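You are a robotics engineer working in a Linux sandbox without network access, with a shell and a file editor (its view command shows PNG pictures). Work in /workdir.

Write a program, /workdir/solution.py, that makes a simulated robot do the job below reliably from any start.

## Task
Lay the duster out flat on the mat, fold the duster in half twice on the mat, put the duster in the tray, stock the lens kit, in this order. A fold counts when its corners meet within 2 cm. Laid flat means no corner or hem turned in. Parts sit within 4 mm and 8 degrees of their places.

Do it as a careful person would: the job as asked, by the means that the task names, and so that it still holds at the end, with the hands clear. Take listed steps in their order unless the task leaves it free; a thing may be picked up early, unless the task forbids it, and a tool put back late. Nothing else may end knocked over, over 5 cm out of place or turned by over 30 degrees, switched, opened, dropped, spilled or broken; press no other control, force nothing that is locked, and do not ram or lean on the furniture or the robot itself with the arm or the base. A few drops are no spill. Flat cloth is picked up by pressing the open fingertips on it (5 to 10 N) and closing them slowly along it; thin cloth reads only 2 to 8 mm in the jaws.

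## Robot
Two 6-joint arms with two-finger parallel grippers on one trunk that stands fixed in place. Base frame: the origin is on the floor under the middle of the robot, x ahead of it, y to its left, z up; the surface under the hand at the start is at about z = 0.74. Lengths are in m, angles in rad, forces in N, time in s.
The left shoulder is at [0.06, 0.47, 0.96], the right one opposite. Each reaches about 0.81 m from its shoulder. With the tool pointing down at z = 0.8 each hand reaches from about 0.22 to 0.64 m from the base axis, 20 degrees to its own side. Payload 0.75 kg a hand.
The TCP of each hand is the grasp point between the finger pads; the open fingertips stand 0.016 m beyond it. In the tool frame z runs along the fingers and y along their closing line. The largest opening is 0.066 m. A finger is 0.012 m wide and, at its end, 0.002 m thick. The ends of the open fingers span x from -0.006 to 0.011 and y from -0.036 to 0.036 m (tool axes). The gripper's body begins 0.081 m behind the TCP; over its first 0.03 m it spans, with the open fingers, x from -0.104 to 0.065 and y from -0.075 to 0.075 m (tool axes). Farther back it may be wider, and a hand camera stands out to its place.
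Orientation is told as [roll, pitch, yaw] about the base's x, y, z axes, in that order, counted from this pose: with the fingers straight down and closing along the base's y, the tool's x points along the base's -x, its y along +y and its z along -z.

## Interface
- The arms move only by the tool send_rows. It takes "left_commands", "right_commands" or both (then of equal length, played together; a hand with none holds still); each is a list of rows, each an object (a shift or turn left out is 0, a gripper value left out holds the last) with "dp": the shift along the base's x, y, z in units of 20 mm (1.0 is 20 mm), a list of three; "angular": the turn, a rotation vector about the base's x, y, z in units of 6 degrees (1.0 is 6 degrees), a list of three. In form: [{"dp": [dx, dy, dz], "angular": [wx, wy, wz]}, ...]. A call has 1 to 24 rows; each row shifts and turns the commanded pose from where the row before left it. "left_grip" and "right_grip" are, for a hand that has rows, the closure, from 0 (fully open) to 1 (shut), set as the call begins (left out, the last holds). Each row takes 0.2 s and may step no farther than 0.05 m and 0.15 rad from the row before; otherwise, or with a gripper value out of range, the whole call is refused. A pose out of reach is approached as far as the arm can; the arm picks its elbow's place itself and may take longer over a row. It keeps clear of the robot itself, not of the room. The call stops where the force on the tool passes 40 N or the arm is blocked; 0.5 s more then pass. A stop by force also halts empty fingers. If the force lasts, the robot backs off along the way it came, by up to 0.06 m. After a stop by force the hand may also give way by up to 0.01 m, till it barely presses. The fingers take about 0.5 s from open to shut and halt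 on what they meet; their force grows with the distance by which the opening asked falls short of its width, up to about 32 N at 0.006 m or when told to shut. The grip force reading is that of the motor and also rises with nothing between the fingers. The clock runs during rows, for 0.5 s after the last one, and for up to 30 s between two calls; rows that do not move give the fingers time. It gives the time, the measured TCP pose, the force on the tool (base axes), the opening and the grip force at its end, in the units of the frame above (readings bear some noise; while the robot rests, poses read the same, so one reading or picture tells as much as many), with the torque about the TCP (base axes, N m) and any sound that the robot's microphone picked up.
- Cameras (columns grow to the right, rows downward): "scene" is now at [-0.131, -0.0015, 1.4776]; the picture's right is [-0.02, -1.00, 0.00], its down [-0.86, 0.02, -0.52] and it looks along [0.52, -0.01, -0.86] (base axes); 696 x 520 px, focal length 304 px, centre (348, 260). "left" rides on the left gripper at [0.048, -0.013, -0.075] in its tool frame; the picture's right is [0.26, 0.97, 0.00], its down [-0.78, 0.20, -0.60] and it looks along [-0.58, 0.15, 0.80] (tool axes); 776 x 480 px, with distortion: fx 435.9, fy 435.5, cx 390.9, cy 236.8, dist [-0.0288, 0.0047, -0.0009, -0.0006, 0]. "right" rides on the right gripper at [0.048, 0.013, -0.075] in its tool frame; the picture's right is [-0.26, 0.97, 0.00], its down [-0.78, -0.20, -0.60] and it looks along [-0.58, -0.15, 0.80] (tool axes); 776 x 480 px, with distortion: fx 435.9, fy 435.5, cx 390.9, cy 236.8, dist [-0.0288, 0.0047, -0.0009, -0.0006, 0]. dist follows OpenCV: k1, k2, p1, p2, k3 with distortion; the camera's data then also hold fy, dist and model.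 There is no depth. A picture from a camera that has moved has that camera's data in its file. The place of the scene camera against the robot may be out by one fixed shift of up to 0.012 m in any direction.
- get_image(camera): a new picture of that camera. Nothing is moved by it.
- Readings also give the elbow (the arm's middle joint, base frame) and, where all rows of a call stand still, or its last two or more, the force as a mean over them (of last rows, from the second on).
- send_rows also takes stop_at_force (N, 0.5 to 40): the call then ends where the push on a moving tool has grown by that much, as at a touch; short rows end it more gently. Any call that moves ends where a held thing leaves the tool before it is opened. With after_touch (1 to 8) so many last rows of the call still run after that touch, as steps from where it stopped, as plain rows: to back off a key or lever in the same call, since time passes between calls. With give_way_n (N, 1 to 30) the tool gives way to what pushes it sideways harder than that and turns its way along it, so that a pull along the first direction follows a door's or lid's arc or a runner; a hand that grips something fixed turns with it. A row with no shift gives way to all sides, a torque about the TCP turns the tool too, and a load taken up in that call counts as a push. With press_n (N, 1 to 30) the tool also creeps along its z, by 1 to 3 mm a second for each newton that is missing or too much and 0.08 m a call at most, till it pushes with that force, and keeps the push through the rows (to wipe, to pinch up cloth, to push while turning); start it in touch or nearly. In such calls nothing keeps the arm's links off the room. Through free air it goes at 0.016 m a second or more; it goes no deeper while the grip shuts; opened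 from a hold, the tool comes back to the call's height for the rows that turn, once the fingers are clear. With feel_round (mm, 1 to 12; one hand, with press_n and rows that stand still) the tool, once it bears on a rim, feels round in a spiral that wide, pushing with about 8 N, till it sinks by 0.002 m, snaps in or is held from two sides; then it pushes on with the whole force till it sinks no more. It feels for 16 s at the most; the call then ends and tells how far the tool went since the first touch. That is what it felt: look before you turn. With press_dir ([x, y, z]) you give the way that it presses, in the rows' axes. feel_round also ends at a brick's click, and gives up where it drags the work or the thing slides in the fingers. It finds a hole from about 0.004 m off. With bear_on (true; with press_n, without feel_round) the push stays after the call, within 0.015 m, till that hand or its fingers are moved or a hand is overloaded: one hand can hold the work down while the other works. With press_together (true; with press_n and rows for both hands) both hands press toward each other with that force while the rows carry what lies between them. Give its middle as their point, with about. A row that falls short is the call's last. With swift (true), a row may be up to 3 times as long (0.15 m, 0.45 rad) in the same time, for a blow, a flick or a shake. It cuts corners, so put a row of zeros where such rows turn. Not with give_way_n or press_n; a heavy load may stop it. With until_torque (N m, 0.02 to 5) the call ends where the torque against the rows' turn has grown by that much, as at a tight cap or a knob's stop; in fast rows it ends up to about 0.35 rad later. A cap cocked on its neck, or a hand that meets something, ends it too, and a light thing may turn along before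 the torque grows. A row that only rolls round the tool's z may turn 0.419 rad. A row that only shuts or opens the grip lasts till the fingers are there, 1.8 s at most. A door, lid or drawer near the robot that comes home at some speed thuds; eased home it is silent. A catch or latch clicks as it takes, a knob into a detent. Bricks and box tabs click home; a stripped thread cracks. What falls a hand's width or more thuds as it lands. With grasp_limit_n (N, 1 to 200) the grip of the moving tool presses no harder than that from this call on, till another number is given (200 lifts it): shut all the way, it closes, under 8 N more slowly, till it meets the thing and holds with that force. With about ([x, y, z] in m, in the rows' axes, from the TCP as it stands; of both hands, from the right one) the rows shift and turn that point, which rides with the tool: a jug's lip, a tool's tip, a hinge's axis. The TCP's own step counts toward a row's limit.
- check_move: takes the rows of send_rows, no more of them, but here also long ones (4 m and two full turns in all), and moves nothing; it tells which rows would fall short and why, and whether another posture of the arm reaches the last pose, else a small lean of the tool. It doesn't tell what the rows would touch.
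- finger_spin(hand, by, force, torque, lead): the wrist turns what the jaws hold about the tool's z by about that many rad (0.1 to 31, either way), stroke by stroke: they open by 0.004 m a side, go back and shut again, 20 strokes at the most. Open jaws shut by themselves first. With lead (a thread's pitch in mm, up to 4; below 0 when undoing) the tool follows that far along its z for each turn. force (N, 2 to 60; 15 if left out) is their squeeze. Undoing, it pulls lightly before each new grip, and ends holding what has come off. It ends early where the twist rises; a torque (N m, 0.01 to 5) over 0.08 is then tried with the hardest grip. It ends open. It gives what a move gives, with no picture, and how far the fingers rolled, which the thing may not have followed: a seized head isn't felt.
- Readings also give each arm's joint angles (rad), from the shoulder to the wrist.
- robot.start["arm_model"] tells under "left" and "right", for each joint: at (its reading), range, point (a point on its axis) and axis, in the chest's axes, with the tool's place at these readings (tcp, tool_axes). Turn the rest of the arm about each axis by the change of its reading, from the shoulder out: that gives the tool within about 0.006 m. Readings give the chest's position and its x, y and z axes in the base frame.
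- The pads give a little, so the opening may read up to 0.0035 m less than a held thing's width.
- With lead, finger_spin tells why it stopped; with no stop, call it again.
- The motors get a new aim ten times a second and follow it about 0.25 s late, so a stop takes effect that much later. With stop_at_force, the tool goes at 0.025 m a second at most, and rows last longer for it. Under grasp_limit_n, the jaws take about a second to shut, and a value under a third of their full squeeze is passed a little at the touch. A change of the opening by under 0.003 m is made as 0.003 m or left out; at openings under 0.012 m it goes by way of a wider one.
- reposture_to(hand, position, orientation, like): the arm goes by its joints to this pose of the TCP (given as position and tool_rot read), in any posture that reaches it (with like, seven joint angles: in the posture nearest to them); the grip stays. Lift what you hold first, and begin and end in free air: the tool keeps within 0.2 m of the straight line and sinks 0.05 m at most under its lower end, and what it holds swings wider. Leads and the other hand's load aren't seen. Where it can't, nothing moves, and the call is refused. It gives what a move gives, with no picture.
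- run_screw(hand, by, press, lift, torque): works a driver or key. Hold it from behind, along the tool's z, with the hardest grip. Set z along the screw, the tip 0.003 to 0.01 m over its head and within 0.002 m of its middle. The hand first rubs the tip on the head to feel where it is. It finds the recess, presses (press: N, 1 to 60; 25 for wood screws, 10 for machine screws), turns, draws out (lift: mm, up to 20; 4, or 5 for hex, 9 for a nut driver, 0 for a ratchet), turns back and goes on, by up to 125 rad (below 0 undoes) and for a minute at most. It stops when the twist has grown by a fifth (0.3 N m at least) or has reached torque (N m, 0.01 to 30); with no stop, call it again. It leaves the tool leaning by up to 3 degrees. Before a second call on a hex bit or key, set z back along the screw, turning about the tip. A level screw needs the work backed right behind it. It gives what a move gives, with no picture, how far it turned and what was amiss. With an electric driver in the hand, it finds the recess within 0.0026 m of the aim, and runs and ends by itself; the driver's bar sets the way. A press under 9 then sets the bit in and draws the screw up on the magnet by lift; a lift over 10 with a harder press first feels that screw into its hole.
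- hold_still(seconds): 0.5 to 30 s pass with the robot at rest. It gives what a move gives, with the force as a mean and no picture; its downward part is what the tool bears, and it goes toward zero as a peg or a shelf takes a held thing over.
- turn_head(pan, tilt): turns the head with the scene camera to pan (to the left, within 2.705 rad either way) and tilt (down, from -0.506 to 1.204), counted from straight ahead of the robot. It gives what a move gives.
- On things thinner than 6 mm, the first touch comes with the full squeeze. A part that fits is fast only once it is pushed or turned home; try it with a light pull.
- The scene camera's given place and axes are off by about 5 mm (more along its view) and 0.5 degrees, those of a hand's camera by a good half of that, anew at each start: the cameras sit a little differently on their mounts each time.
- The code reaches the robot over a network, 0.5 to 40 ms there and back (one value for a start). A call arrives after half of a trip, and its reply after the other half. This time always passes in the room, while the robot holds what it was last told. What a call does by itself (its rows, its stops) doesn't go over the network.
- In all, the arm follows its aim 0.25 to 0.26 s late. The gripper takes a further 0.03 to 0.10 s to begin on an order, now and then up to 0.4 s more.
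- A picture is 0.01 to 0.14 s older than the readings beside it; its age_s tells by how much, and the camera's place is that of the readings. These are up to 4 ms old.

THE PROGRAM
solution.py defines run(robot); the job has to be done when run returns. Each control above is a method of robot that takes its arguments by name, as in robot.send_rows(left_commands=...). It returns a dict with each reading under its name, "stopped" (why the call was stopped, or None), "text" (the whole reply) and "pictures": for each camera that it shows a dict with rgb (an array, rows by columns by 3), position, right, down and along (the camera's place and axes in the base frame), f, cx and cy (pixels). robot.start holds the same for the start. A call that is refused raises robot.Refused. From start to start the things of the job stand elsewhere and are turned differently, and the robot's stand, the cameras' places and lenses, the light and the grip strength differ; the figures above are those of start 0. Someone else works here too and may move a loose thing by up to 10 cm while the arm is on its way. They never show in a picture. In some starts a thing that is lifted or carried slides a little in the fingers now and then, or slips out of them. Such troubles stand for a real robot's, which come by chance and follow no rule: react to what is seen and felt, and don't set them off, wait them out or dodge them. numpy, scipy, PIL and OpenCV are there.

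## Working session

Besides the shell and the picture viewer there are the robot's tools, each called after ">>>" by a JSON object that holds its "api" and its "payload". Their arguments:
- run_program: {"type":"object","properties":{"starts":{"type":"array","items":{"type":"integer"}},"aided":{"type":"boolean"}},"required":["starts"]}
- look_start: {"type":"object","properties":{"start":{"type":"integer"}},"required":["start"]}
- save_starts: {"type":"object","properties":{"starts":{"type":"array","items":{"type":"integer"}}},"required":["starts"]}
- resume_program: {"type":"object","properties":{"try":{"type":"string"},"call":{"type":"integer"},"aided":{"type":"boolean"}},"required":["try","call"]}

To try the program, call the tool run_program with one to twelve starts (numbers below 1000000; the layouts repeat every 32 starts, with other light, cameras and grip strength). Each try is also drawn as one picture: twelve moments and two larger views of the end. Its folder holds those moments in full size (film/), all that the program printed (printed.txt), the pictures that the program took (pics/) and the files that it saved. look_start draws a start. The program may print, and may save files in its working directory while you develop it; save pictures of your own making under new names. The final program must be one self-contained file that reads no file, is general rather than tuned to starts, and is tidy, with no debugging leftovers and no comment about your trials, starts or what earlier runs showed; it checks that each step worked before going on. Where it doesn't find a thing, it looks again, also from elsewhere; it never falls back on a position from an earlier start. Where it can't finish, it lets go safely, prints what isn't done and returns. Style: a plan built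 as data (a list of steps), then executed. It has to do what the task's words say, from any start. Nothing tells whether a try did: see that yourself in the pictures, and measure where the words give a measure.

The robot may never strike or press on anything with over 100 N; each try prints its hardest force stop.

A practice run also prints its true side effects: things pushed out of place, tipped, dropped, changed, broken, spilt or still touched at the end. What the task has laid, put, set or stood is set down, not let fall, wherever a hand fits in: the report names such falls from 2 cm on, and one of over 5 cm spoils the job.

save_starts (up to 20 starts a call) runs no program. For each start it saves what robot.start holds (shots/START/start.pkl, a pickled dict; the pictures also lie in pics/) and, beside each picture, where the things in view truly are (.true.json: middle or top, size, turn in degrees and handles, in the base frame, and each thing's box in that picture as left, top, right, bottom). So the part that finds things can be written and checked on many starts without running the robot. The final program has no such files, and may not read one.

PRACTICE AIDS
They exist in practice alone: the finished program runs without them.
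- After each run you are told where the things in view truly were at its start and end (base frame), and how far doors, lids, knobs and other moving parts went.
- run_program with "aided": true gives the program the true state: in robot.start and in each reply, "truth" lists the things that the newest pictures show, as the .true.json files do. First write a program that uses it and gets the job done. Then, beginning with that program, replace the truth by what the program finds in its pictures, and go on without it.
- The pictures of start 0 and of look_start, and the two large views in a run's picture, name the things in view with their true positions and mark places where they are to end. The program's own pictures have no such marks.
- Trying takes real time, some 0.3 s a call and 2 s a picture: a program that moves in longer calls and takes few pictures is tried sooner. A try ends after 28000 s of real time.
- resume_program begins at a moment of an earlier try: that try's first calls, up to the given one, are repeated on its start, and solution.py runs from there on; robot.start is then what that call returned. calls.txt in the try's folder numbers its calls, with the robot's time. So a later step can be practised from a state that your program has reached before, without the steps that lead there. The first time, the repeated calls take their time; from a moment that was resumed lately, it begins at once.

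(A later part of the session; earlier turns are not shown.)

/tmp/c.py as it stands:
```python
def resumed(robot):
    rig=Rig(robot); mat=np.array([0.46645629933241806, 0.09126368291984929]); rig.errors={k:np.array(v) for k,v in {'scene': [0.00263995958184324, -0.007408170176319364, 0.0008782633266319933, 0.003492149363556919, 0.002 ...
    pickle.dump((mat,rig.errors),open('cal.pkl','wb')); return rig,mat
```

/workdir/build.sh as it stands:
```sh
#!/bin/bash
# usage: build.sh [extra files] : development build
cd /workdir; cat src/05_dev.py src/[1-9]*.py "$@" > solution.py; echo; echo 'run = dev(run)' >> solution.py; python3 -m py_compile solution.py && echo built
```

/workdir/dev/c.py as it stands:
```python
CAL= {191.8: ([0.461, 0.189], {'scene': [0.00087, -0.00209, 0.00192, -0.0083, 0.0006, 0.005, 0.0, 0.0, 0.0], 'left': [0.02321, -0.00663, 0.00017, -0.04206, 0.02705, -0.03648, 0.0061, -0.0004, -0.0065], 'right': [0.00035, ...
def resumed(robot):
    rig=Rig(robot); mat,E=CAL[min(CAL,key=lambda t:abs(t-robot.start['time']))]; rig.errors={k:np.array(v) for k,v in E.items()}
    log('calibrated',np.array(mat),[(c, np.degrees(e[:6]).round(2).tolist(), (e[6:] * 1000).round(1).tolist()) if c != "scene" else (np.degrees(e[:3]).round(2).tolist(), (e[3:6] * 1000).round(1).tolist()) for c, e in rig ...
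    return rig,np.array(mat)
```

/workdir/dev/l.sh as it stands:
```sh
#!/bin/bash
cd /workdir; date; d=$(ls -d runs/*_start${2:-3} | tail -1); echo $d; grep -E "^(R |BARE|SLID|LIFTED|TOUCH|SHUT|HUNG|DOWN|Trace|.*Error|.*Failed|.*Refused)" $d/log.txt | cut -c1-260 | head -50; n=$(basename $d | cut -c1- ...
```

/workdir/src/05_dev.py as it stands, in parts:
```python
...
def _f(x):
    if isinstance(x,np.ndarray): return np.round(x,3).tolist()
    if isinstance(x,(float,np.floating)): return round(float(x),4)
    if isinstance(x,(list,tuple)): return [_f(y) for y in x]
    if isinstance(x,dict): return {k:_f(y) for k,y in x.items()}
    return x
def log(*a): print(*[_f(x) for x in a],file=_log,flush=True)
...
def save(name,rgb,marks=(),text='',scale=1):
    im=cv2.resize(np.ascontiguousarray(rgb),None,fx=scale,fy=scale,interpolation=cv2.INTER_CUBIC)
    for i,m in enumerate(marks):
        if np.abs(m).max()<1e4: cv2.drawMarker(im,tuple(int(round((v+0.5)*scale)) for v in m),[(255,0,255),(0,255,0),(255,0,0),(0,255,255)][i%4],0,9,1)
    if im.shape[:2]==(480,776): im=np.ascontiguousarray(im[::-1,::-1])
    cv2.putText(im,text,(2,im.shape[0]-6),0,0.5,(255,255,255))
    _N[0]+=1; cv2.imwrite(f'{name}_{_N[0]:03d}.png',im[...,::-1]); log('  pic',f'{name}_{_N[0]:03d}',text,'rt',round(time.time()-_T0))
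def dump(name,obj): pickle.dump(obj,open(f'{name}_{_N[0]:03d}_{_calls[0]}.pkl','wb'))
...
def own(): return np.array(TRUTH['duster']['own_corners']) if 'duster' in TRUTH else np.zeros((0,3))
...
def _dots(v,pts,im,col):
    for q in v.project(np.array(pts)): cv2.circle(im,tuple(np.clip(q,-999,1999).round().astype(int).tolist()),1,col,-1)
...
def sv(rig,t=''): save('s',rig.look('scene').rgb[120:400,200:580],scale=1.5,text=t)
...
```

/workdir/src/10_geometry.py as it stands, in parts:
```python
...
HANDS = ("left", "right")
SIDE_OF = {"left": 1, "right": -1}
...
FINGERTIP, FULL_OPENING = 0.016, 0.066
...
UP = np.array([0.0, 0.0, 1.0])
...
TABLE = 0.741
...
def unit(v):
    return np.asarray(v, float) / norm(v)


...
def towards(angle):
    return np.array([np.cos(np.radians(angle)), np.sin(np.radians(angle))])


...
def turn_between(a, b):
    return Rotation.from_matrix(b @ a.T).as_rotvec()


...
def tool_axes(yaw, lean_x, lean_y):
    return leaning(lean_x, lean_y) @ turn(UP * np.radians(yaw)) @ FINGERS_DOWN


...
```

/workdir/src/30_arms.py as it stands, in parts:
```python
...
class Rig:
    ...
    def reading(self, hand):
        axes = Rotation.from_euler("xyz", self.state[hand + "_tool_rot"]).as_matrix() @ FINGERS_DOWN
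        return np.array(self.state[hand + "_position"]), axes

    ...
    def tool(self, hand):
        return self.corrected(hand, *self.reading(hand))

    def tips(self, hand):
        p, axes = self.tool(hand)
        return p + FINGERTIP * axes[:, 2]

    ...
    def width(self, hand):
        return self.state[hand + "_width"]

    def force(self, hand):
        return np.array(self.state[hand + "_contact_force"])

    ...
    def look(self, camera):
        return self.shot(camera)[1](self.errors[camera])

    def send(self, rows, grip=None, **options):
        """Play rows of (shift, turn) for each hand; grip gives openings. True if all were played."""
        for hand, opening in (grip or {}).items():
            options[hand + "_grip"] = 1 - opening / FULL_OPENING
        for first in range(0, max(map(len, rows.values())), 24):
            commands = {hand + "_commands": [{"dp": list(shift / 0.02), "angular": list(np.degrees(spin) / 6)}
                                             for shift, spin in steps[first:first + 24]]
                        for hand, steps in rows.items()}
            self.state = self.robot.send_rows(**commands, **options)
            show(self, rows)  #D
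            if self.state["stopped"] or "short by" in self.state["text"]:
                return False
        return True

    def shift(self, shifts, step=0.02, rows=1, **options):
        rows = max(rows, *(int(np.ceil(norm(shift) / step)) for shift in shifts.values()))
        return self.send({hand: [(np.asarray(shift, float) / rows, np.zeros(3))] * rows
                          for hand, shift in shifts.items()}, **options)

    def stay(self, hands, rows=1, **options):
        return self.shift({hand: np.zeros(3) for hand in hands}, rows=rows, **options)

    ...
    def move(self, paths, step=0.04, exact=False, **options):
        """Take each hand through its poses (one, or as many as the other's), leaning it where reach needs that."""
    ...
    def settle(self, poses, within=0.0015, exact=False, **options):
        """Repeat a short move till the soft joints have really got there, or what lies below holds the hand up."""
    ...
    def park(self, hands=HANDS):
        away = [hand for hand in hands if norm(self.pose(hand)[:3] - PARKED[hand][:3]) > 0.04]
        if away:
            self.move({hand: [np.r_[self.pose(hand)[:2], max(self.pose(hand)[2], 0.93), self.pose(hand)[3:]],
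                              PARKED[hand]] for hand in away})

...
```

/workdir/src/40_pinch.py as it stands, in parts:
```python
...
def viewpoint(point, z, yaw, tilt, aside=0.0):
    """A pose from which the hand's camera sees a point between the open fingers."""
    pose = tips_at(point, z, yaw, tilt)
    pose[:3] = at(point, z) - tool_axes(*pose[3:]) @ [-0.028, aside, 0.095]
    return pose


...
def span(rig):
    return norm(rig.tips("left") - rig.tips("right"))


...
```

View /workdir/pics/a.png

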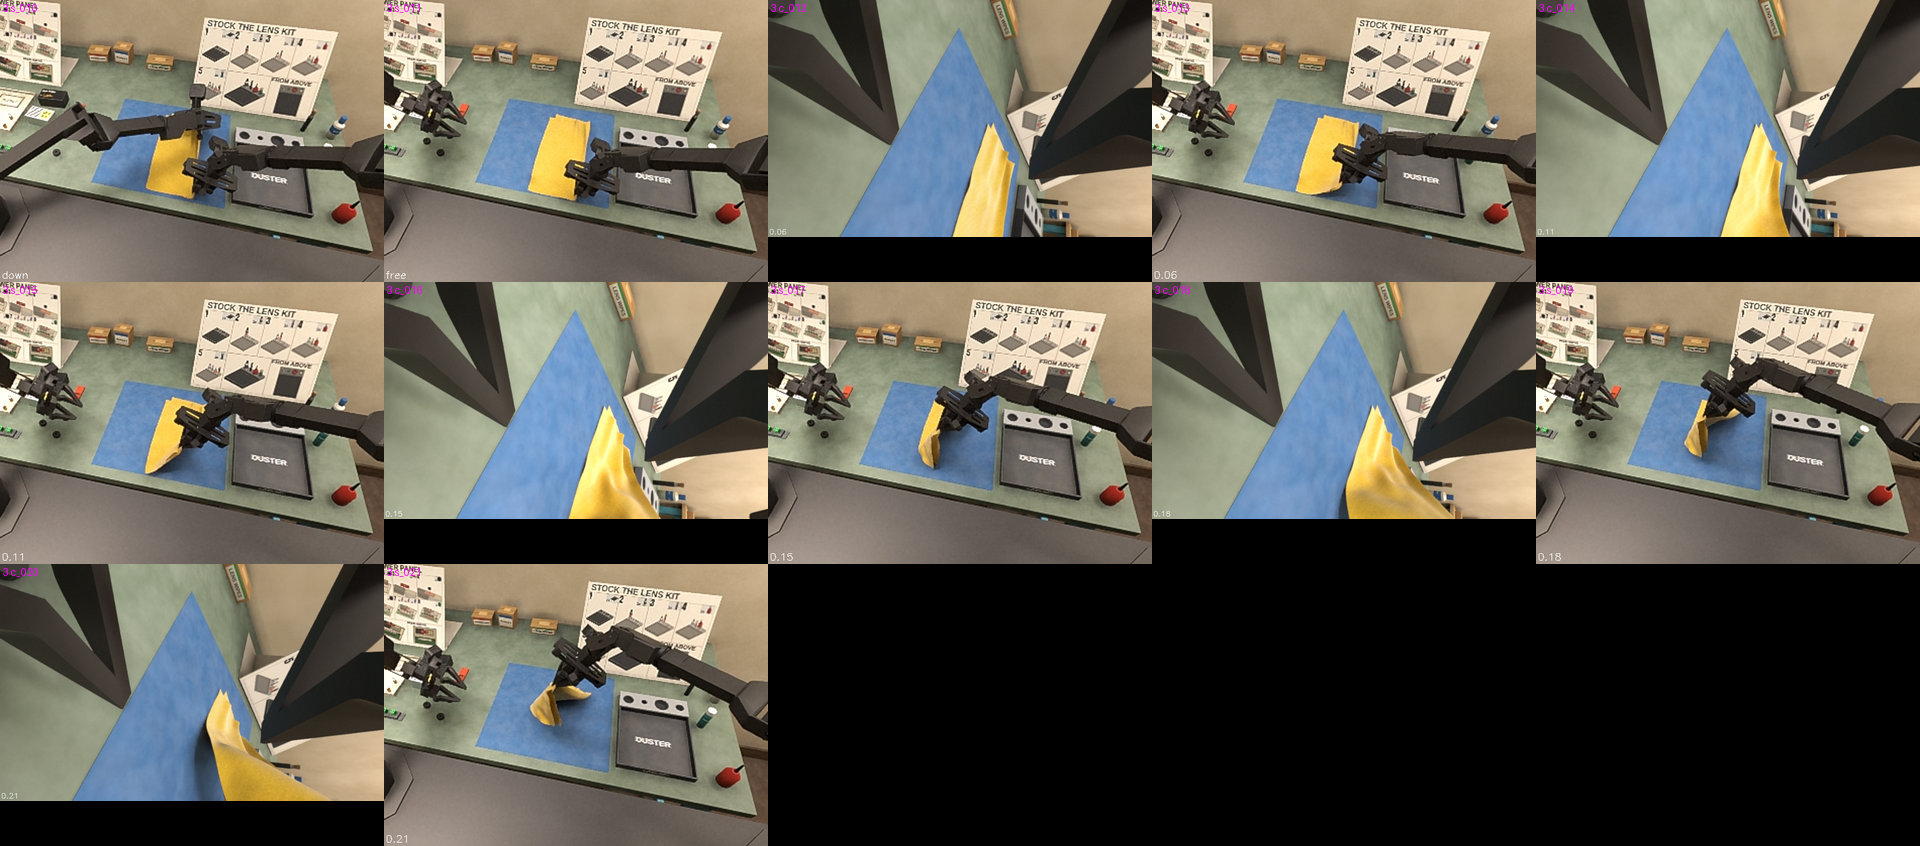

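```bash
cd /workdir; sed -n 172,180p runs/111_start3/calls.txt; cat > dev/g6.py <<'E'
def mid_pose(mid, wrist, back=0.0):
    return np.r_[mid - (FINGERTIP+back)*tool_axes(*wrist)[:,2], wrist]
def cp(rig,h,text,pts=()):
    v=rig.look(h); im=v.rgb.copy(); _dots(v,own(),im,(255,0,0)); 
    if len(pts): _dots(v,pts,im,(255,0,255))
    save('c',im,text=text); dump('ramp',(v.rgb,v.position,v.axes,v.lens,v.distortion,rig.tips('right'),own())); return v
def run(robot):
    rig,mat=resumed(robot); rig.look('scene')
    c=own(); K=c[np.argsort(c[:,0])[:2]].mean(0); M=rig.tips('right')
    line=np.linspace(K,M,12)
    for pose in (np.r_[0.30,0.20,0.84,-100,20*towards(-100)],viewpoint(K[:2],TABLE+0.03,-75,40),viewpoint(K[:2],TABLE+0.03,-50,40)):
        rig.move({'left':pose},exact=True); rig.move({'left':pose},exact=True); cp(rig,'left',str(pose[3]),line)
    e=unit(M-K); W=np.r_[-50,42*towards(-50)]; z=tool_axes(*W)[:,2]
    mid=K+0.042*e+0.016*z
    log('R mid',K,M,mid)
    for back in (0.05,0.025,0.0):
        rig.settle({'left':mid_pose(mid,W,back)},0.002,exact=True); cp(rig,'left',f'b{back}',line); log('R at',_calls[0],rig.tips('left'),rig.force('left'))
    L=['left']
    rig.stay(L,grip={'left':0},grasp_limit_n=30); rig.stay(L,grip={'left':0},grasp_limit_n=200)
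    cp(rig,'left','shut'); sv(rig); log('R shut',_calls[0],rig.width('left'),rig.width('right'),own(),span(rig))
    rig.shift({'left':0.05*UP}); cp(rig,'left','up'); sv(rig); log('R up',_calls[0],rig.width('left'),own(),span(rig),rig.tips('left'))
E
./build.sh /tmp/c.py dev/g0b.py dev/g6.py
```

```text
172 229.7 s send_rows
173 229.7 s get_image
174 229.7 s get_image
175 231.2 s send_rows
176 231.2 s get_image
177 231.2 s get_image
178 232.6 s send_rows
179 233.3 s send_rows
180 234.0 s send_rows

built
```

>>> {"api": "resume_program", "payload": {"try": "111_start3", "call": 177, "aided": true}}

```text
start 3: the program ran to its end; ended at 259 s after 40 calls; force stops 0; side effects: lens cloth is still touched; picture: runs/112_start3/film.png
truly, at the start (base frame, m): duster middle [0.411, 0.043, 0.76], its own corners [[0.383, 0.104, 0.741], [0.418, 0.064, 0.759], [0.461, -0.078, 0.742], [0.361, 0.016, 0.746]], 20% lying open; mat top [0.463, 0.089, 0.741], turned -90.0 degrees; tray top [0.403, -0.236, 0.744], turned -90.0 degrees; lens spray bottle middle [0.622, -0.447, 0.788], turned 27.0 degrees; lens brush middle [0.629, -0.357, 0.79], turned -71.0 degrees; air blower middle [0.317, -0.422, 0.79], turned -60.0 degrees; swab tube middle [0.501, -0.386, 0.78], turned 1.0 degrees; tray middle [0.435, -0.236, 0.752], turned -90.0 degrees
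truly, at the end (base frame, m): duster middle [0.438, 0.052, 0.762], its own corners [[0.604, 0.096, 0.743], [0.584, 0.116, 0.743], [0.276, 0.117, 0.747], [0.291, 0.121, 0.745]], 41% lying open; mat top [0.463, 0.089, 0.741], turned -90.0 degrees; tray top [0.403, -0.236, 0.744], turned -90.0 degrees; lens spray bottle middle [0.622, -0.447, 0.788], turned 27.0 degrees; lens brush middle [0.629, -0.357, 0.79], turned -71.0 degrees; air blower middle [0.317, -0.422, 0.79], turned -60.0 degrees; swab tube middle [0.501, -0.386, 0.78], turned 1.0 degrees; tray middle [0.435, -0.236, 0.752], turned -90.0 degrees; thumb nut middle [0.348, 0.434, 0.747], turned -90.0 degrees; thumb nut middle [0.423, 0.434, 0.747], turned -90.0 degrees; thumb nut middle [0.383, 0.499, 0.747], turned -90.0 degrees; clamp bar middle [0.538, 0.439, 0.744], turned 0.0 degrees
```

```bash
cd /workdir; dev/l.sh c,s; grep SHORT $(ls -d runs/*_start3 | tail -1)/log.txt | cut -c1-250
```

```text
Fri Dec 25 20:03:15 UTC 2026
runs/112_start3
R mid [0.284, 0.122, 0.742] [0.328, 0.036, 0.847] [0.304, 0.089, 0.761]
R at 20 [0.274, 0.137, 0.805] [-1.4, 1.8, 1.7]
R at 26 [0.284, 0.124, 0.796] [-1.6, 1.0, 1.0]
R at 33 [0.3, 0.108, 0.778] [-1.4, 1.4, 1.6]
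R shut 37 0.0 0.0022 [[0.604, 0.096, 0.743], [0.584, 0.116, 0.743], [0.276, 0.117, 0.747], [0.291, 0.121, 0.745]] 0.1074
R up 40 0.0 [[0.604, 0.096, 0.743], [0.584, 0.116, 0.743], [0.276, 0.117, 0.747], [0.291, 0.121, 0.745]] 0.0859 [0.298, 0.109, 0.819]
(1920, 519)
  > 8 240.6 l [0.246, 0.194, 0.825] [-61, 19, -34] F[1.9, -1.3, -1.5] w0.066/0.1  SHORT ach, approached as far as the arm can: row 4 (row 4: the arm would meet the robot's body; short by 0.005 m and 0.052 rad) right_position: [0.3318, 0.0248, 0.862
  > 9 241.3 l [0.246, 0.194, 0.825] [-61, 19, -34] F[0.7, -1.0, -1.9] w0.066/0.0  SHORT ched as far as the arm can: row 1 (row 1: the arm can't take that pose from this posture; short by 0.013 m and 0.122 rad) right_position: [0.3319, 0.0249, 0.863
  > 10 242.0 l [0.246, 0.194, 0.825] [-61, 19, -34] F[2.2, -1.5, -2.1] w0.066/0.1  SHORT ched as far as the arm can: row 1 (row 1: the arm can't take that pose from this posture; short by 0.007 m and 0.052 rad) right_position: [0.332, 0.0249, 0.8632
  > 11 242.7 l [0.246, 0.194, 0.825] [-61, 19, -34] F[1.6, -1.5, -1.9] w0.066/0.0  SHORT ach, approached as far as the arm can: row 1 (row 1: the arm would meet the robot's body; short by 0.01 m and 0.087 rad) right_position: [0.3321, 0.0249, 0.8635
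  > 13 243.6 l [0.254, 0.176, 0.822] [-58, 21, -34] F[-0.9, 2.6, 1.0] w0.066/0.0  SHORT pproached as far as the arm can: row 2 (row 2: joint 6 at its end (1 is at the shoulder); short by 0.016 m and 0.052 rad) right_position: [0.3323, 0.0249, 0.863
  > 14 244.3 l [0.257, 0.17, 0.821] [-58, 21, -34] F[-0.4, 2.0, 1.2] w0.066/0.0  SHORT pproached as far as the arm can: row 1 (row 1: joint 6 at its end (1 is at the shoulder); short by 0.035 m and 0.087 rad) right_position: [0.3324, 0.025, 0.864]
  > 15 245.0 l [0.259, 0.167, 0.821] [-56, 21, -34] F[-0.5, 1.5, 1.1] w0.066/0.2  SHORT pproached as far as the arm can: row 1 (row 1: joint 6 at its end (1 is at the shoulder); short by 0.014 m and 0.035 rad) right_position: [0.3324, 0.0252, 0.864
  > 16 245.7 l [0.261, 0.164, 0.82] [-56, 21, -34] F[-0.9, 2.6, 0.8] w0.066/0.1  SHORT pproached as far as the arm can: row 1 (row 1: joint 6 at its end (1 is at the shoulder); short by 0.023 m and 0.052 rad) right_position: [0.3324, 0.0253, 0.864
  > 17 246.6 l [0.266, 0.15, 0.818] [-54, 22, -34] F[-1.1, 1.6, 0.4] w0.066/0.0  SHORT oached as far as the arm can: row 2 (row 2: joint 4, 6 at its end (1 is at the shoulder); short by 0.016 m and 0.052 rad) right_position: [0.3326, 0.0253, 0.864
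  > 18 247.3 l [0.268, 0.148, 0.818] [-54, 22, -34] F[-0.8, 1.6, 0.3] w0.066/0.1  SHORT oached as far as the arm can: row 1 (row 1: joint 4, 6 at its end (1 is at the shoulder); short by 0.03 m and 0.087 rad) right_position: [0.3326, 0.0253, 0.8646
  > 19 248.0 l [0.269, 0.146, 0.817] [-55, 21, -34] F[-1.4, 1.8, 1.7] w0.066/0.1  SHORT oached as far as the arm can: row 1 (row 1: joint 4, 6 at its end (1 is at the shoulder); short by 0.013 m and 0.052 rad) right_position: [0.3325, 0.0254, 0.864
  > 21 248.7 l [0.272, 0.143, 0.816] [-54, 22, -34] F[-0.2, 1.4, 2.4] w0.066/0.1  SHORT oached as far as the arm can: row 1 (row 1: joint 4, 6 at its end (1 is at the shoulder); short by 0.013 m and 0.035 rad) right_position: [0.3326, 0.0254, 0.865
  > 22 249.4 l [0.273, 0.142, 0.812] [-54, 22, -34] F[-1.4, 1.8, 1.4] w0.066/0.1  SHORT oached as far as the arm can: row 1 (row 1: joint 4, 6 at its end (1 is at the shoulder); short by 0.04 m and 0.087 rad) right_position: [0.3327, 0.0254, 0.8652
  > 23 250.1 l [0.275, 0.139, 0.812] [-54, 22, -34] F[-1.4, 2.5, 0.3] w0.066/0.1  SHORT oached as far as the arm can: row 1 (row 1: joint 4, 6 at its end (1 is at the shoulder); short by 0.017 m and 0.035 rad) right_position: [0.3327, 0.0255, 0.865
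  > 24 250.8 l [0.277, 0.136, 0.809] [-54, 22, -34] F[-1.6, 2.2, 1.6] w0.066/0.0  SHORT oached as far as the arm can: row 1 (row 1: joint 4, 6 at its end (1 is at the shoulder); short by 0.016 m and 0.052 rad) right_position: [0.3329, 0.0252, 0.865
  > 25 251.6 l [0.278, 0.133, 0.808] [-55, 22, -35] F[-1.6, 1.0, 1.0] w0.066/0.1  SHORT oached as far as the arm can: row 1 (row 1: joint 4, 6 at its end (1 is at the shoulder); short by 0.014 m and 0.052 rad) right_position: [0.333, 0.0252, 0.8657
  > 27 252.4 l [0.284, 0.129, 0.802] [-54, 22, -35] F[-2.1, 2.1, 0.9] w0.066/0.1  SHORT oached as far as the arm can: row 1 (row 1: joint 4, 6 at its end (1 is at the shoulder); short by 0.01 m and 0.035 rad) right_position: [0.333, 0.0252, 0.8658]
  > 28 253.1 l [0.286, 0.126, 0.8] [-54, 22, -35] F[-0.6, 2.3, 1.8] w0.066/0.1  SHORT oached as far as the arm can: row 1 (row 1: joint 4, 6 at its end (1 is at the shoulder); short by 0.042 m and 0.087 rad) right_position: [0.3331, 0.0253, 0.865
  > 29 253.8 l [0.289, 0.122, 0.795] [-54, 22, -35] F[-1.1, 0.6, 1.2] w0.066/0.0  SHORT oached as far as the arm can: row 1 (row 1: joint 4, 6 at its end (1 is at the shoulder); short by 0.008 m and 0.017 rad) right_position: [0.3333, 0.0256, 0.866
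  > 30 254.5 l [0.291, 0.12, 0.794] [-54, 22, -35] F[-1.2, 0.8, 1.5] w0.066/0.1  SHORT oached as far as the arm can: row 1 (row 1: joint 4, 6 at its end (1 is at the shoulder); short by 0.033 m and 0.087 rad) right_position: [0.3334, 0.0256, 0.866
  > 31 255.2 l [0.292, 0.118, 0.792] [-54, 22, -35] F[-1.7, 2.0, 2.4] w0.066/0.1  SHORT oached as far as the arm can: row 1 (row 1: joint 4, 6 at its end (1 is at the shoulder); short by 0.014 m and 0.035 rad) right_position: [0.3335, 0.0256, 0.866
  > 32 255.9 l [0.294, 0.117, 0.79] [-53, 23, -35] F[-1.4, 1.4, 1.6] w0.066/0.0  SHORT oached as far as the arm can: row 1 (row 1: joint 4, 6 at its end (1 is at the shoulder); short by 0.012 m and 0.035 rad) right_position: [0.3335, 0.0256, 0.866
```

View /workdir/pics/a.png

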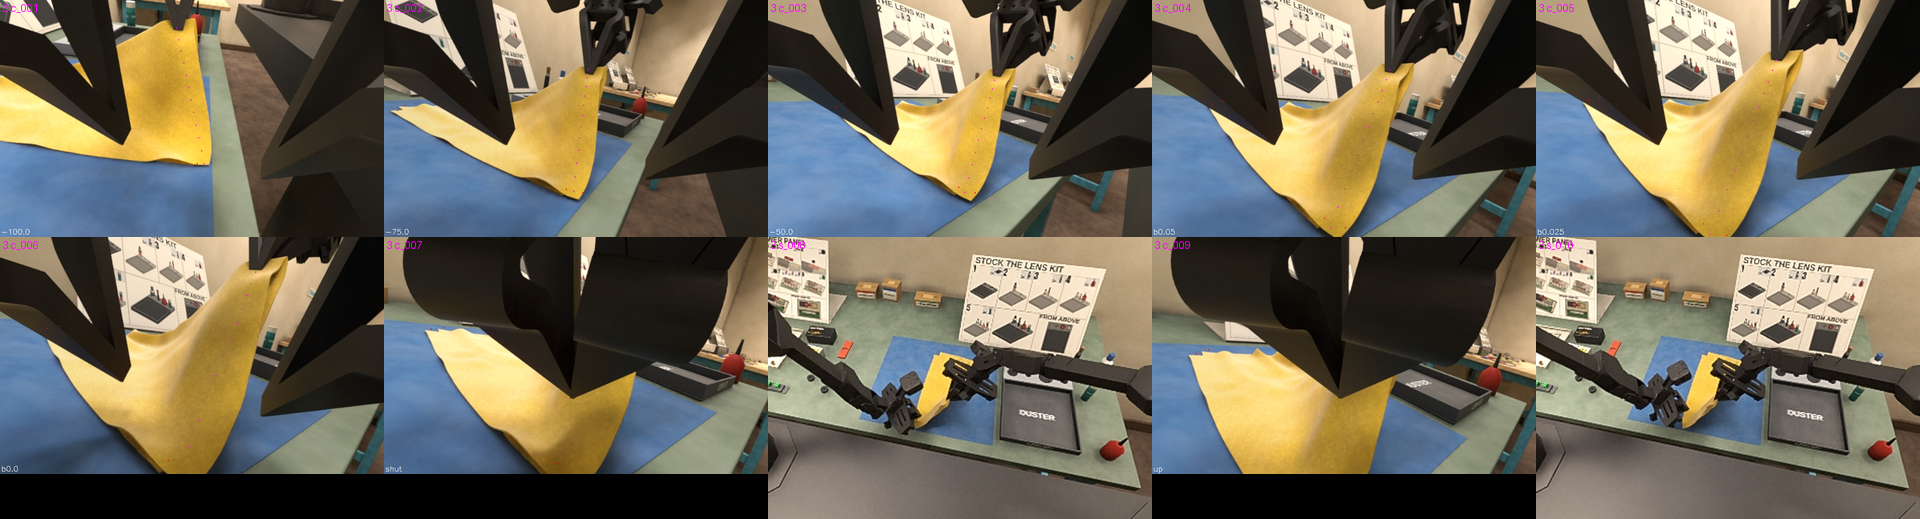

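```bash
cd /workdir; cat > dev/g2.py <<'E'
MAXCALLS[0]=500
def jp(hand, tip, tilt, h, twist, opening=0.044, back=0.0):
    inward = towards(-h * SIDE_OF[hand])
    wrist = np.r_[(90-h+twist) * SIDE_OF[hand], tilt * inward]
    axes = tool_axes(*wrist)
    return np.r_[tip - axes @ [0, np.sign(-axes[2, 1]) * opening / 2, FINGERTIP + back], wrist]
def chk(rig,hand,poses):
    stations = [rig.reading(hand)] + [(p[:3], tool_axes(*p[3:])) for p in poses]
    rows=[{"dp": list((b[0]-a[0]) / 0.02), "angular": list(np.degrees(turn_between(a[1],b[1])) / 6)} for a,b in zip(stations,stations[1:])]
    return rig.robot.check_move(**{hand+'_commands':rows})['text']
def run(robot):
    import re
    rig,mat=resumed(robot); hand='left'
    rig.shift({h:0.05*UP for h in HANDS}); rig.park(['right'])
    for y in (0.12,0.2,0.29):
        p=jp(hand,np.array([0.28,y,0.80]),42,105,0); rig.move({hand:p},exact=True,grip={hand:0.044})
        for z in (0.722,0.736):
          out=[]
          for tilt,h,tw in [(42,100,0),(42,100,20),(42,110,0),(42,110,20),(42,110,-20),(42,120,0),(42,120,20),(48,110,0),(35,110,0)]:
                xs=np.arange(0.26,0.18,-0.004)
                t=chk(rig,hand,[jp(hand,np.array([x,y,z]),tilt,h,tw) for x in xs])
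                m=re.search(r'row (\d+): ([^;]*)',t)
                out.append((tilt,h,tw,round(xs[int(m.group(1))-1],3),m.group(2)[8:18]) if m else 'ok')
          log('R',y,z,' '.join(str(o).replace(' ','') for o in _f(out)))
E
./build.sh /tmp/c.py dev/g2.py
```

```text
built
```

>>> {"api": "resume_program", "payload": {"try": "108_start3", "call": 175, "aided": true}}

```text
start 3: the program ran to its end; ended at 237 s after 59 calls; force stops 0; side effects: none; picture: runs/113_start3/film.png
truly, at the start (base frame, m): duster middle [0.411, 0.043, 0.76], its own corners [[0.383, 0.104, 0.741], [0.418, 0.064, 0.759], [0.461, -0.078, 0.742], [0.361, 0.016, 0.746]], 20% lying open; mat top [0.463, 0.089, 0.741], turned -90.0 degrees; tray top [0.403, -0.236, 0.744], turned -90.0 degrees; lens spray bottle middle [0.622, -0.447, 0.788], turned 27.0 degrees; lens brush middle [0.629, -0.357, 0.79], turned -71.0 degrees; air blower middle [0.317, -0.422, 0.79], turned -60.0 degrees; swab tube middle [0.501, -0.386, 0.78], turned 1.0 degrees; tray middle [0.435, -0.236, 0.752], turned -90.0 degrees
truly, at the end (base frame, m): duster middle [0.367, 0.035, 0.741], its own corners [[0.528, 0.106, 0.744], [0.519, 0.111, 0.743], [0.217, 0.104, 0.723], [0.217, 0.104, 0.722]], 49% lying open; mat top [0.463, 0.089, 0.741], turned -90.0 degrees; tray top [0.403, -0.236, 0.744], turned -90.0 degrees; lens spray bottle middle [0.622, -0.447, 0.788], turned 27.0 degrees; lens brush middle [0.629, -0.357, 0.79], turned -71.0 degrees; air blower middle [0.317, -0.422, 0.79], turned -60.0 degrees; swab tube middle [0.501, -0.386, 0.78], turned 1.0 degrees; thumb nut middle [0.383, 0.499, 0.747], turned -90.0 degrees; clamp bar middle [0.538, 0.439,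 0.744], turned 0.0 degrees; screw terminal middle [0.323, 0.584, 0.756], turned -90.0 degrees; supply module middle [0.473, 0.544, 0.761], turned -95.0 degrees; screw terminal middle [0.323, 0.616, 0.756], turned -90.0 degrees; tray middle [0.435, -0.236, 0.752], turned -90.0 degrees; backup battery middle [0.573, 0.544, 0.761], turned -86.0 degrees
```

```bash
cd /workdir; grep "^R" $(ls -d runs/*_start3 | tail -1)/log.txt; grep -h "^calibrated" runs/101_*/log.txt | cut -c1-330
```

```text
R 0.12 0.722 [42,100,0,0.224,'wouldmeet'] [42,100,20,0.212,'wouldmeet'] [42,110,0,0.216,'wouldmeet'] [42,110,20,0.204,'wouldmeet'] [42,110,-20,0.216,'wouldmeet'] [42,120,0,0.204,'wouldmeet'] [42,120,20,0.196,'wouldmeet'] [48,110,0,0.212,'wouldmeet'] [35,110,0,0.22,'wouldmeet']
R 0.12 0.736 [42,100,0,0.224,'wouldmeet'] [42,100,20,0.192,'wouldmeet'] [42,110,0,0.212,'wouldmeet'] [42,110,20,0.18,'wouldmeet'] [42,110,-20,0.216,'wouldmeet'] [42,120,0,0.204,'wouldmeet'] [42,120,20,0.18,'wouldmeet'] [48,110,0,0.212,'wouldmeet'] [35,110,0,0.216,'wouldmeet']
R 0.2 0.722 [42,100,0,0.228,'wouldmeet'] [42,100,20,0.216,'wouldmeet'] [42,110,0,0.22,'wouldmeet'] [42,110,20,0.208,'wouldmeet'] [42,110,-20,0.22,'wouldmeet'] [42,120,0,0.208,'wouldmeet'] [42,120,20,0.2,'wouldmeet'] [48,110,0,0.216,'wouldmeet'] [35,110,0,0.224,'wouldmeet']
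R 0.2 0.736 [42,100,0,0.228,'wouldmeet'] [42,100,20,0.196,'wouldmeet'] [42,110,0,0.216,'wouldmeet'] [42,110,20,0.184,'wouldmeet'] [42,110,-20,0.22,'wouldmeet'] [42,120,0,0.204,'wouldmeet'] [42,120,20,0.184,'wouldmeet'] [48,110,0,0.216,'wouldmeet'] [35,110,0,0.22,'wouldmeet']
R 0.29 0.722 [42,100,0,0.228,'wouldmeet'] [42,100,20,0.216,'wouldmeet'] [42,110,0,0.22,'wouldmeet'] [42,110,20,0.212,'wouldmeet'] [42,110,-20,0.224,'wouldmeet'] [42,120,0,0.208,'wouldmeet'] [42,120,20,0.204,'wouldmeet'] [48,110,0,0.216,'wouldmeet'] [35,110,0,0.224,'wouldmeet']
R 0.29 0.736 [42,100,0,0.228,'wouldmeet'] [42,100,20,0.196,'wouldmeet'] [42,110,0,0.22,'wouldmeet'] [42,110,20,0.184,'wouldmeet'] [42,110,-20,0.224,'wouldmeet'] [42,120,0,0.208,'wouldmeet'] [42,120,20,0.184,'wouldmeet'] [48,110,0,0.216,'wouldmeet'] [35,110,0,0.22,'wouldmeet']
calibrated [0.465, 0.089] [[[-0.11, -0.45, 0.5], [0.7, 1.7, 5.3]], ['left', [-0.38, 0.15, -0.21, 1.21, 0.08, -0.5], [-1.6, 0.9, 4.2]], ['right', [0.94, 0.47, -0.34, -2.49, -0.28, 0.97], [-2.3, -1.1, -0.3]]] rms px 0.3541 [172, 151, 161, 160, 155, 175, 157]
calibrated [0.461, 0.19] [[[0.18, -0.03, 0.02], [-8.6, 1.1, 6.4]], ['left', [1.13, -0.23, -0.09, -2.31, 1.55, -2.18], [7.4, -1.8, -4.6]], ['right', [0.11, -0.46, 0.3, 0.2, 0.01, 0.15], [-0.5, -1.6, -0.8]]] rms px 0.4853 [151, 172, 162, 162, 173, 178, 152]
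calibrated [0.514, 0.086] [[[0.01, -0.09, -0.14], [-12.2, -2.9, 9.2]], ['left', [0.49, -0.32, 0.13, -1.85, -0.05, 1.22], [-0.4, 1.3, -1.5]], ['right', [0.03, -0.57, 0.69, -1.16, -0.2, -2.3], [-0.1, -0.8, 7.2]]] rms px 5.0157 [171, 161, 168, 162, 172, 169, 156]
calibrated [0.468, 0.185] [[[0.07, -0.2, -0.13], [7.6, 0.1, -0.9]], ['left', [1.5, -0.08, -0.39, -4.52, -0.05, 2.97], [-4.4, 2.4, 1.8]], ['right', [0.34, -0.07, 0.4, -2.64, -0.67, -1.96], [-0.7, -1.5, 1.2]]] rms px 5.8777 [197, 170, 158, 159, 174, 170, 162]
calibrated [0.523, 0.239] [[[-0.03, -0.38, 0.04], [-3.2, -4.9, 8.1]], ['left', [-0.34, 0.01, -0.18, 1.05, -2.4, 0.94], [2.7, 1.4, -0.9]], ['right', [-0.76, -0.22, -0.15, 1.72, -2.09, 4.91], [-3.4, -3.0, 1.4]]] rms px 0.3866 [186, 170, 153, 155, 199, 168, 155]
calibrated [0.513, 0.091] [[[0.33, 0.2, -0.11], [-15.5, 3.7, -0.1]], ['left', [0.03, -0.12, 0.04, 0.58, 0.92, -1.8], [0.8, -1.2, -6.0]], ['right', [-1.52, -0.5, 0.26, 5.02, 0.15, 2.67], [3.9, 2.6, -4.0]]] rms px 0.414 [155, 154, 171, 153, 171, 163, 152]
calibrated [0.466, 0.18] [[[-0.1, 0.14, -0.05], [-6.3, -4.5, -1.1]], ['left', [0.1, -0.22, 0.07, -3.08, -1.41, -1.45], [-0.2, -3.8, 2.3]], ['right', [-0.51, 0.22, 0.12, -3.08, 2.11, 1.35], [-0.7, -3.0, 1.6]]] rms px 0.4101 [197, 159, 161, 151, 159, 178, 162]
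calibrated [0.471, 0.091] [[[0.01, -0.04, -0.17], [0.7, -2.4, -2.0]], ['left', [0.86, -0.18, -0.02, -2.02, -1.65, 2.67], [3.7, 3.7, 1.5]], ['right', [0.46, -0.25, 0.05, -0.23, -2.12, 1.29], [-2.2, -0.2, 1.3]]] rms px 0.3688 [196, 171, 153, 159, 188, 173, 183]
calibrated [0.476, 0.185] [[[0.18, -0.11, 0.04], [0.9, -0.0, 7.2]], ['left', [-0.12, -0.25, 0.04, -1.03, -4.08, 1.84], [-2.8, -2.4, 2.1]], ['right', [-1.15, -0.33, 0.41, -0.58, -0.73, -3.45], [1.0, 1.6, 1.8]]] rms px 0.4673 [153, 151, 170, 168, 157, 170, 171]
calibrated [0.474, 0.189] [[[0.09, -0.14, 0.04], [8.8, 5.3, -2.9]], ['left', [0.22, 0.14, -0.43, -0.37, -2.13, 1.51], [0.0, -0.7, -1.0]], ['right', [0.46, -0.02, 0.06, -1.01, -3.81, 2.16], [-2.3, -0.2, 0.2]]] rms px 0.3604 [163, 164, 152, 151, 185, 169, 179]
calibrated [0.467, 0.139] [[[0.12, 0.11, 0.11], [-3.4, 2.5, 1.5]], ['left', [1.13, -0.28, 0.11, -2.33, -0.55, -1.42], [1.6, 2.6, -2.8]], ['right', [1.08, -0.38, 0.19, -1.94, -1.73, 1.21], [4.6, 1.6, -3.8]]] rms px 0.442 [155, 156, 153, 154, 166, 175, 158]
calibrated [0.469, 0.283] [[[-0.28, 0.03, -0.07], [-3.6, -10.8, 0.8]], ['left', [0.6, -0.05, -0.28, -3.27, -1.06, 0.62], [0.6, -1.1, -3.8]], ['right', [0.54, 0.34, 0.23, -3.82, -0.16, 2.64], [2.2, 1.8, -4.0]]] rms px 0.5512 [164, 160, 168, 160, 170, 169, 162]
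```

```bash
cd /workdir; cat > dev/g4.py <<'E'
def jp(hand, tip, tilt, h, twist, opening=0.044, back=0.0):
    inward = towards(-h * SIDE_OF[hand])
    wrist = np.r_[(90-h+twist) * SIDE_OF[hand], tilt * inward]
    axes = tool_axes(*wrist)
    return np.r_[tip - axes @ [0, np.sign(-axes[2, 1]) * opening / 2, FINGERTIP + back], wrist]
def lt(rig,h):
    p,ax=rig.tool(h); o=np.array([0,np.sign(-ax[2,1])*rig.width(h)/2,FINGERTIP]); pr,ar=rig.reading(h)
    f=rig.force(h); t=np.array(rig.state[h+'_wrist_torque'])
    log('R lt',_calls[0],p+ax@o,'raw',pr+ar@o,f,t,'lever tool',np.cross(f,t)/(f@f)@ax,unit(f)@ax,(rig.state['stopped'] or '')[:20],'short by' in rig.state['text'])
def run(robot):
    rig,mat=resumed(robot)
    rig.shift({h:np.array([0,-0.0,0.035]) for h in HANDS}); rig.park(['right']); rig.look('scene')
    h='left'; P=lambda y,z: jp(h,np.array([0.226,0.104+y,TABLE+z]),42,115,22)
    rig.move({h:P(0.012,0.012)},exact=True,grip={h:0.044})
    rig.settle({h:P(0.012,0.012)},0.002,exact=True); save('c',rig.look(h).rgb,text='hover')
    for y,z in [(0.012,-0.005),(0.012,-0.012),(0.012,-0.018),(0.012,-0.024),(0.0,-0.024),(-0.008,-0.024),(-0.010,-0.024)]:
        rig.move({h:P(y,z)},exact=True); lt(rig,h)
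        if norm(rig.force(h))>14: break
        if z<-0.02: save('c',rig.look(h).rgb,text=f'{y} {z}')
    log('R own',own())
    rig.stay([h],grip={h:0},grasp_limit_n=30); rig.stay([h],grip={h:0},grasp_limit_n=200)
    save('c',rig.look(h).rgb,text='shut'); log('R shut',_calls[0],rig.width(h),own(),rig.tips(h))
    rig.shift({h:np.array([0.005,0,0.05])}); save('c',rig.look(h).rgb,text='up'); sv(rig); log('R up',_calls[0],rig.width(h),own(),rig.tips(h))
E
./build.sh /tmp/c.py dev/g0.py dev/g4.py
```

```text
built
```

>>> {"api": "resume_program", "payload": {"try": "108_start3", "call": 175, "aided": true}}

```text
start 3: the program ran to its end; ended at 244 s after 23 calls; force stops 5, the hardest at 47 N; side effects: none; picture: runs/114_start3/film.png
truly, at the start (base frame, m): duster middle [0.411, 0.043, 0.76], its own corners [[0.383, 0.104, 0.741], [0.418, 0.064, 0.759], [0.461, -0.078, 0.742], [0.361, 0.016, 0.746]], 20% lying open; mat top [0.463, 0.089, 0.741], turned -90.0 degrees; tray top [0.403, -0.236, 0.744], turned -90.0 degrees; lens spray bottle middle [0.622, -0.447, 0.788], turned 27.0 degrees; lens brush middle [0.629, -0.357, 0.79], turned -71.0 degrees; air blower middle [0.317, -0.422, 0.79], turned -60.0 degrees; swab tube middle [0.501, -0.386, 0.78], turned 1.0 degrees; tray middle [0.435, -0.236, 0.752], turned -90.0 degrees
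truly, at the end (base frame, m): duster middle [0.367, 0.035, 0.743], its own corners [[0.528, 0.106, 0.744], [0.517, 0.111, 0.742], [0.233, 0.105, 0.749], [0.214, 0.103, 0.725]], 49% lying open; mat top [0.463, 0.089, 0.741], turned -90.0 degrees; tray top [0.403, -0.236, 0.744], turned -90.0 degrees; lens spray bottle middle [0.622, -0.447, 0.788], turned 27.0 degrees; lens brush middle [0.629, -0.357, 0.79], turned -71.0 degrees; air blower middle [0.317, -0.422, 0.79], turned -60.0 degrees; swab tube middle [0.501, -0.386, 0.78], turned 1.0 degrees; thumb nut middle [0.348, 0.434, 0.747], turned -90.0 degrees; thumb nut middle [0.423, 0.434, 0.747], turned -90.0 degrees; tray middle [0.435, -0.236, 0.752], turned -90.0 degrees; thumb nut middle [0.383, 0.499, 0.747], turned -90.0 degrees
```

```bash
cd /workdir; dev/l.sh c,s
```

```text
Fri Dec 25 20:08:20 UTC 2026
runs/114_start3
R lt 7 [0.224, 0.115, 0.736] raw [0.215, 0.116, 0.731] [-0.8, 1.2, 0.9] [0.03, 0.05, 0.01] lever tool [0.006, 0.026, 0.015] [0.688, 0.242, -0.684]  False
R lt 8 [0.225, 0.114, 0.733] raw [0.216, 0.115, 0.727] [-2.6, 6.3, 11.4] [0.4, -0.06, 0.15] lever tool [-0.008, 0.03, -0.01] [0.47, -0.157, -0.869]  False
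R lt 9 [0.225, 0.113, 0.733] raw [0.216, 0.115, 0.728] [-0.3, 1.5, 3.9] [0.18, 0.03, 0.04] lever tool [0.005, 0.042, -0.013] [0.358, -0.31, -0.881] stopped in row 1 (le False
R lt 10 [0.225, 0.113, 0.733] raw [0.215, 0.114, 0.728] [-0.8, 1.7, 4.3] [0.2, 0.0, 0.1] lever tool [-0.005, 0.042, -0.018] [0.45, -0.299, -0.842] stopped in row 1 (le False
R lt 12 [0.225, 0.113, 0.733] raw [0.215, 0.114, 0.728] [-0.1, 1.4, 3.5] [0.11, 0.07, 0.04] lever tool [0.013, 0.029, -0.005] [0.327, -0.303, -0.895] stopped in row 1 (le False
R lt 14 [0.226, 0.112, 0.733] raw [0.216, 0.113, 0.728] [-0.9, -1.4, -0.1] [0.0, 0.04, 0.03] lever tool [0.011, 0.017, 0.007] [0.389, -0.567, 0.726] stopped in row 1 (le False
R lt 16 [0.225, 0.111, 0.733] raw [0.216, 0.112, 0.728] [-1.7, -0.9, -0.4] [-0.01, 0.07, 0.03] lever tool [-0.008, 0.032, 0.015] [0.709, -0.151, 0.689] stopped in row 1 (le False
R own [[0.528, 0.106, 0.744], [0.519, 0.111, 0.743], [0.217, 0.104, 0.723], [0.217, 0.104, 0.722]]
R shut 20 0.0009 [[0.528, 0.106, 0.744], [0.518, 0.111, 0.743], [0.213, 0.094, 0.74], [0.215, 0.104, 0.725]] [0.228, 0.094, 0.747]
R up 23 0.0 [[0.528, 0.106, 0.744], [0.517, 0.111, 0.742], [0.233, 0.105, 0.749], [0.214, 0.103, 0.725]] [0.23, 0.094, 0.792]
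(1920, 519)
```

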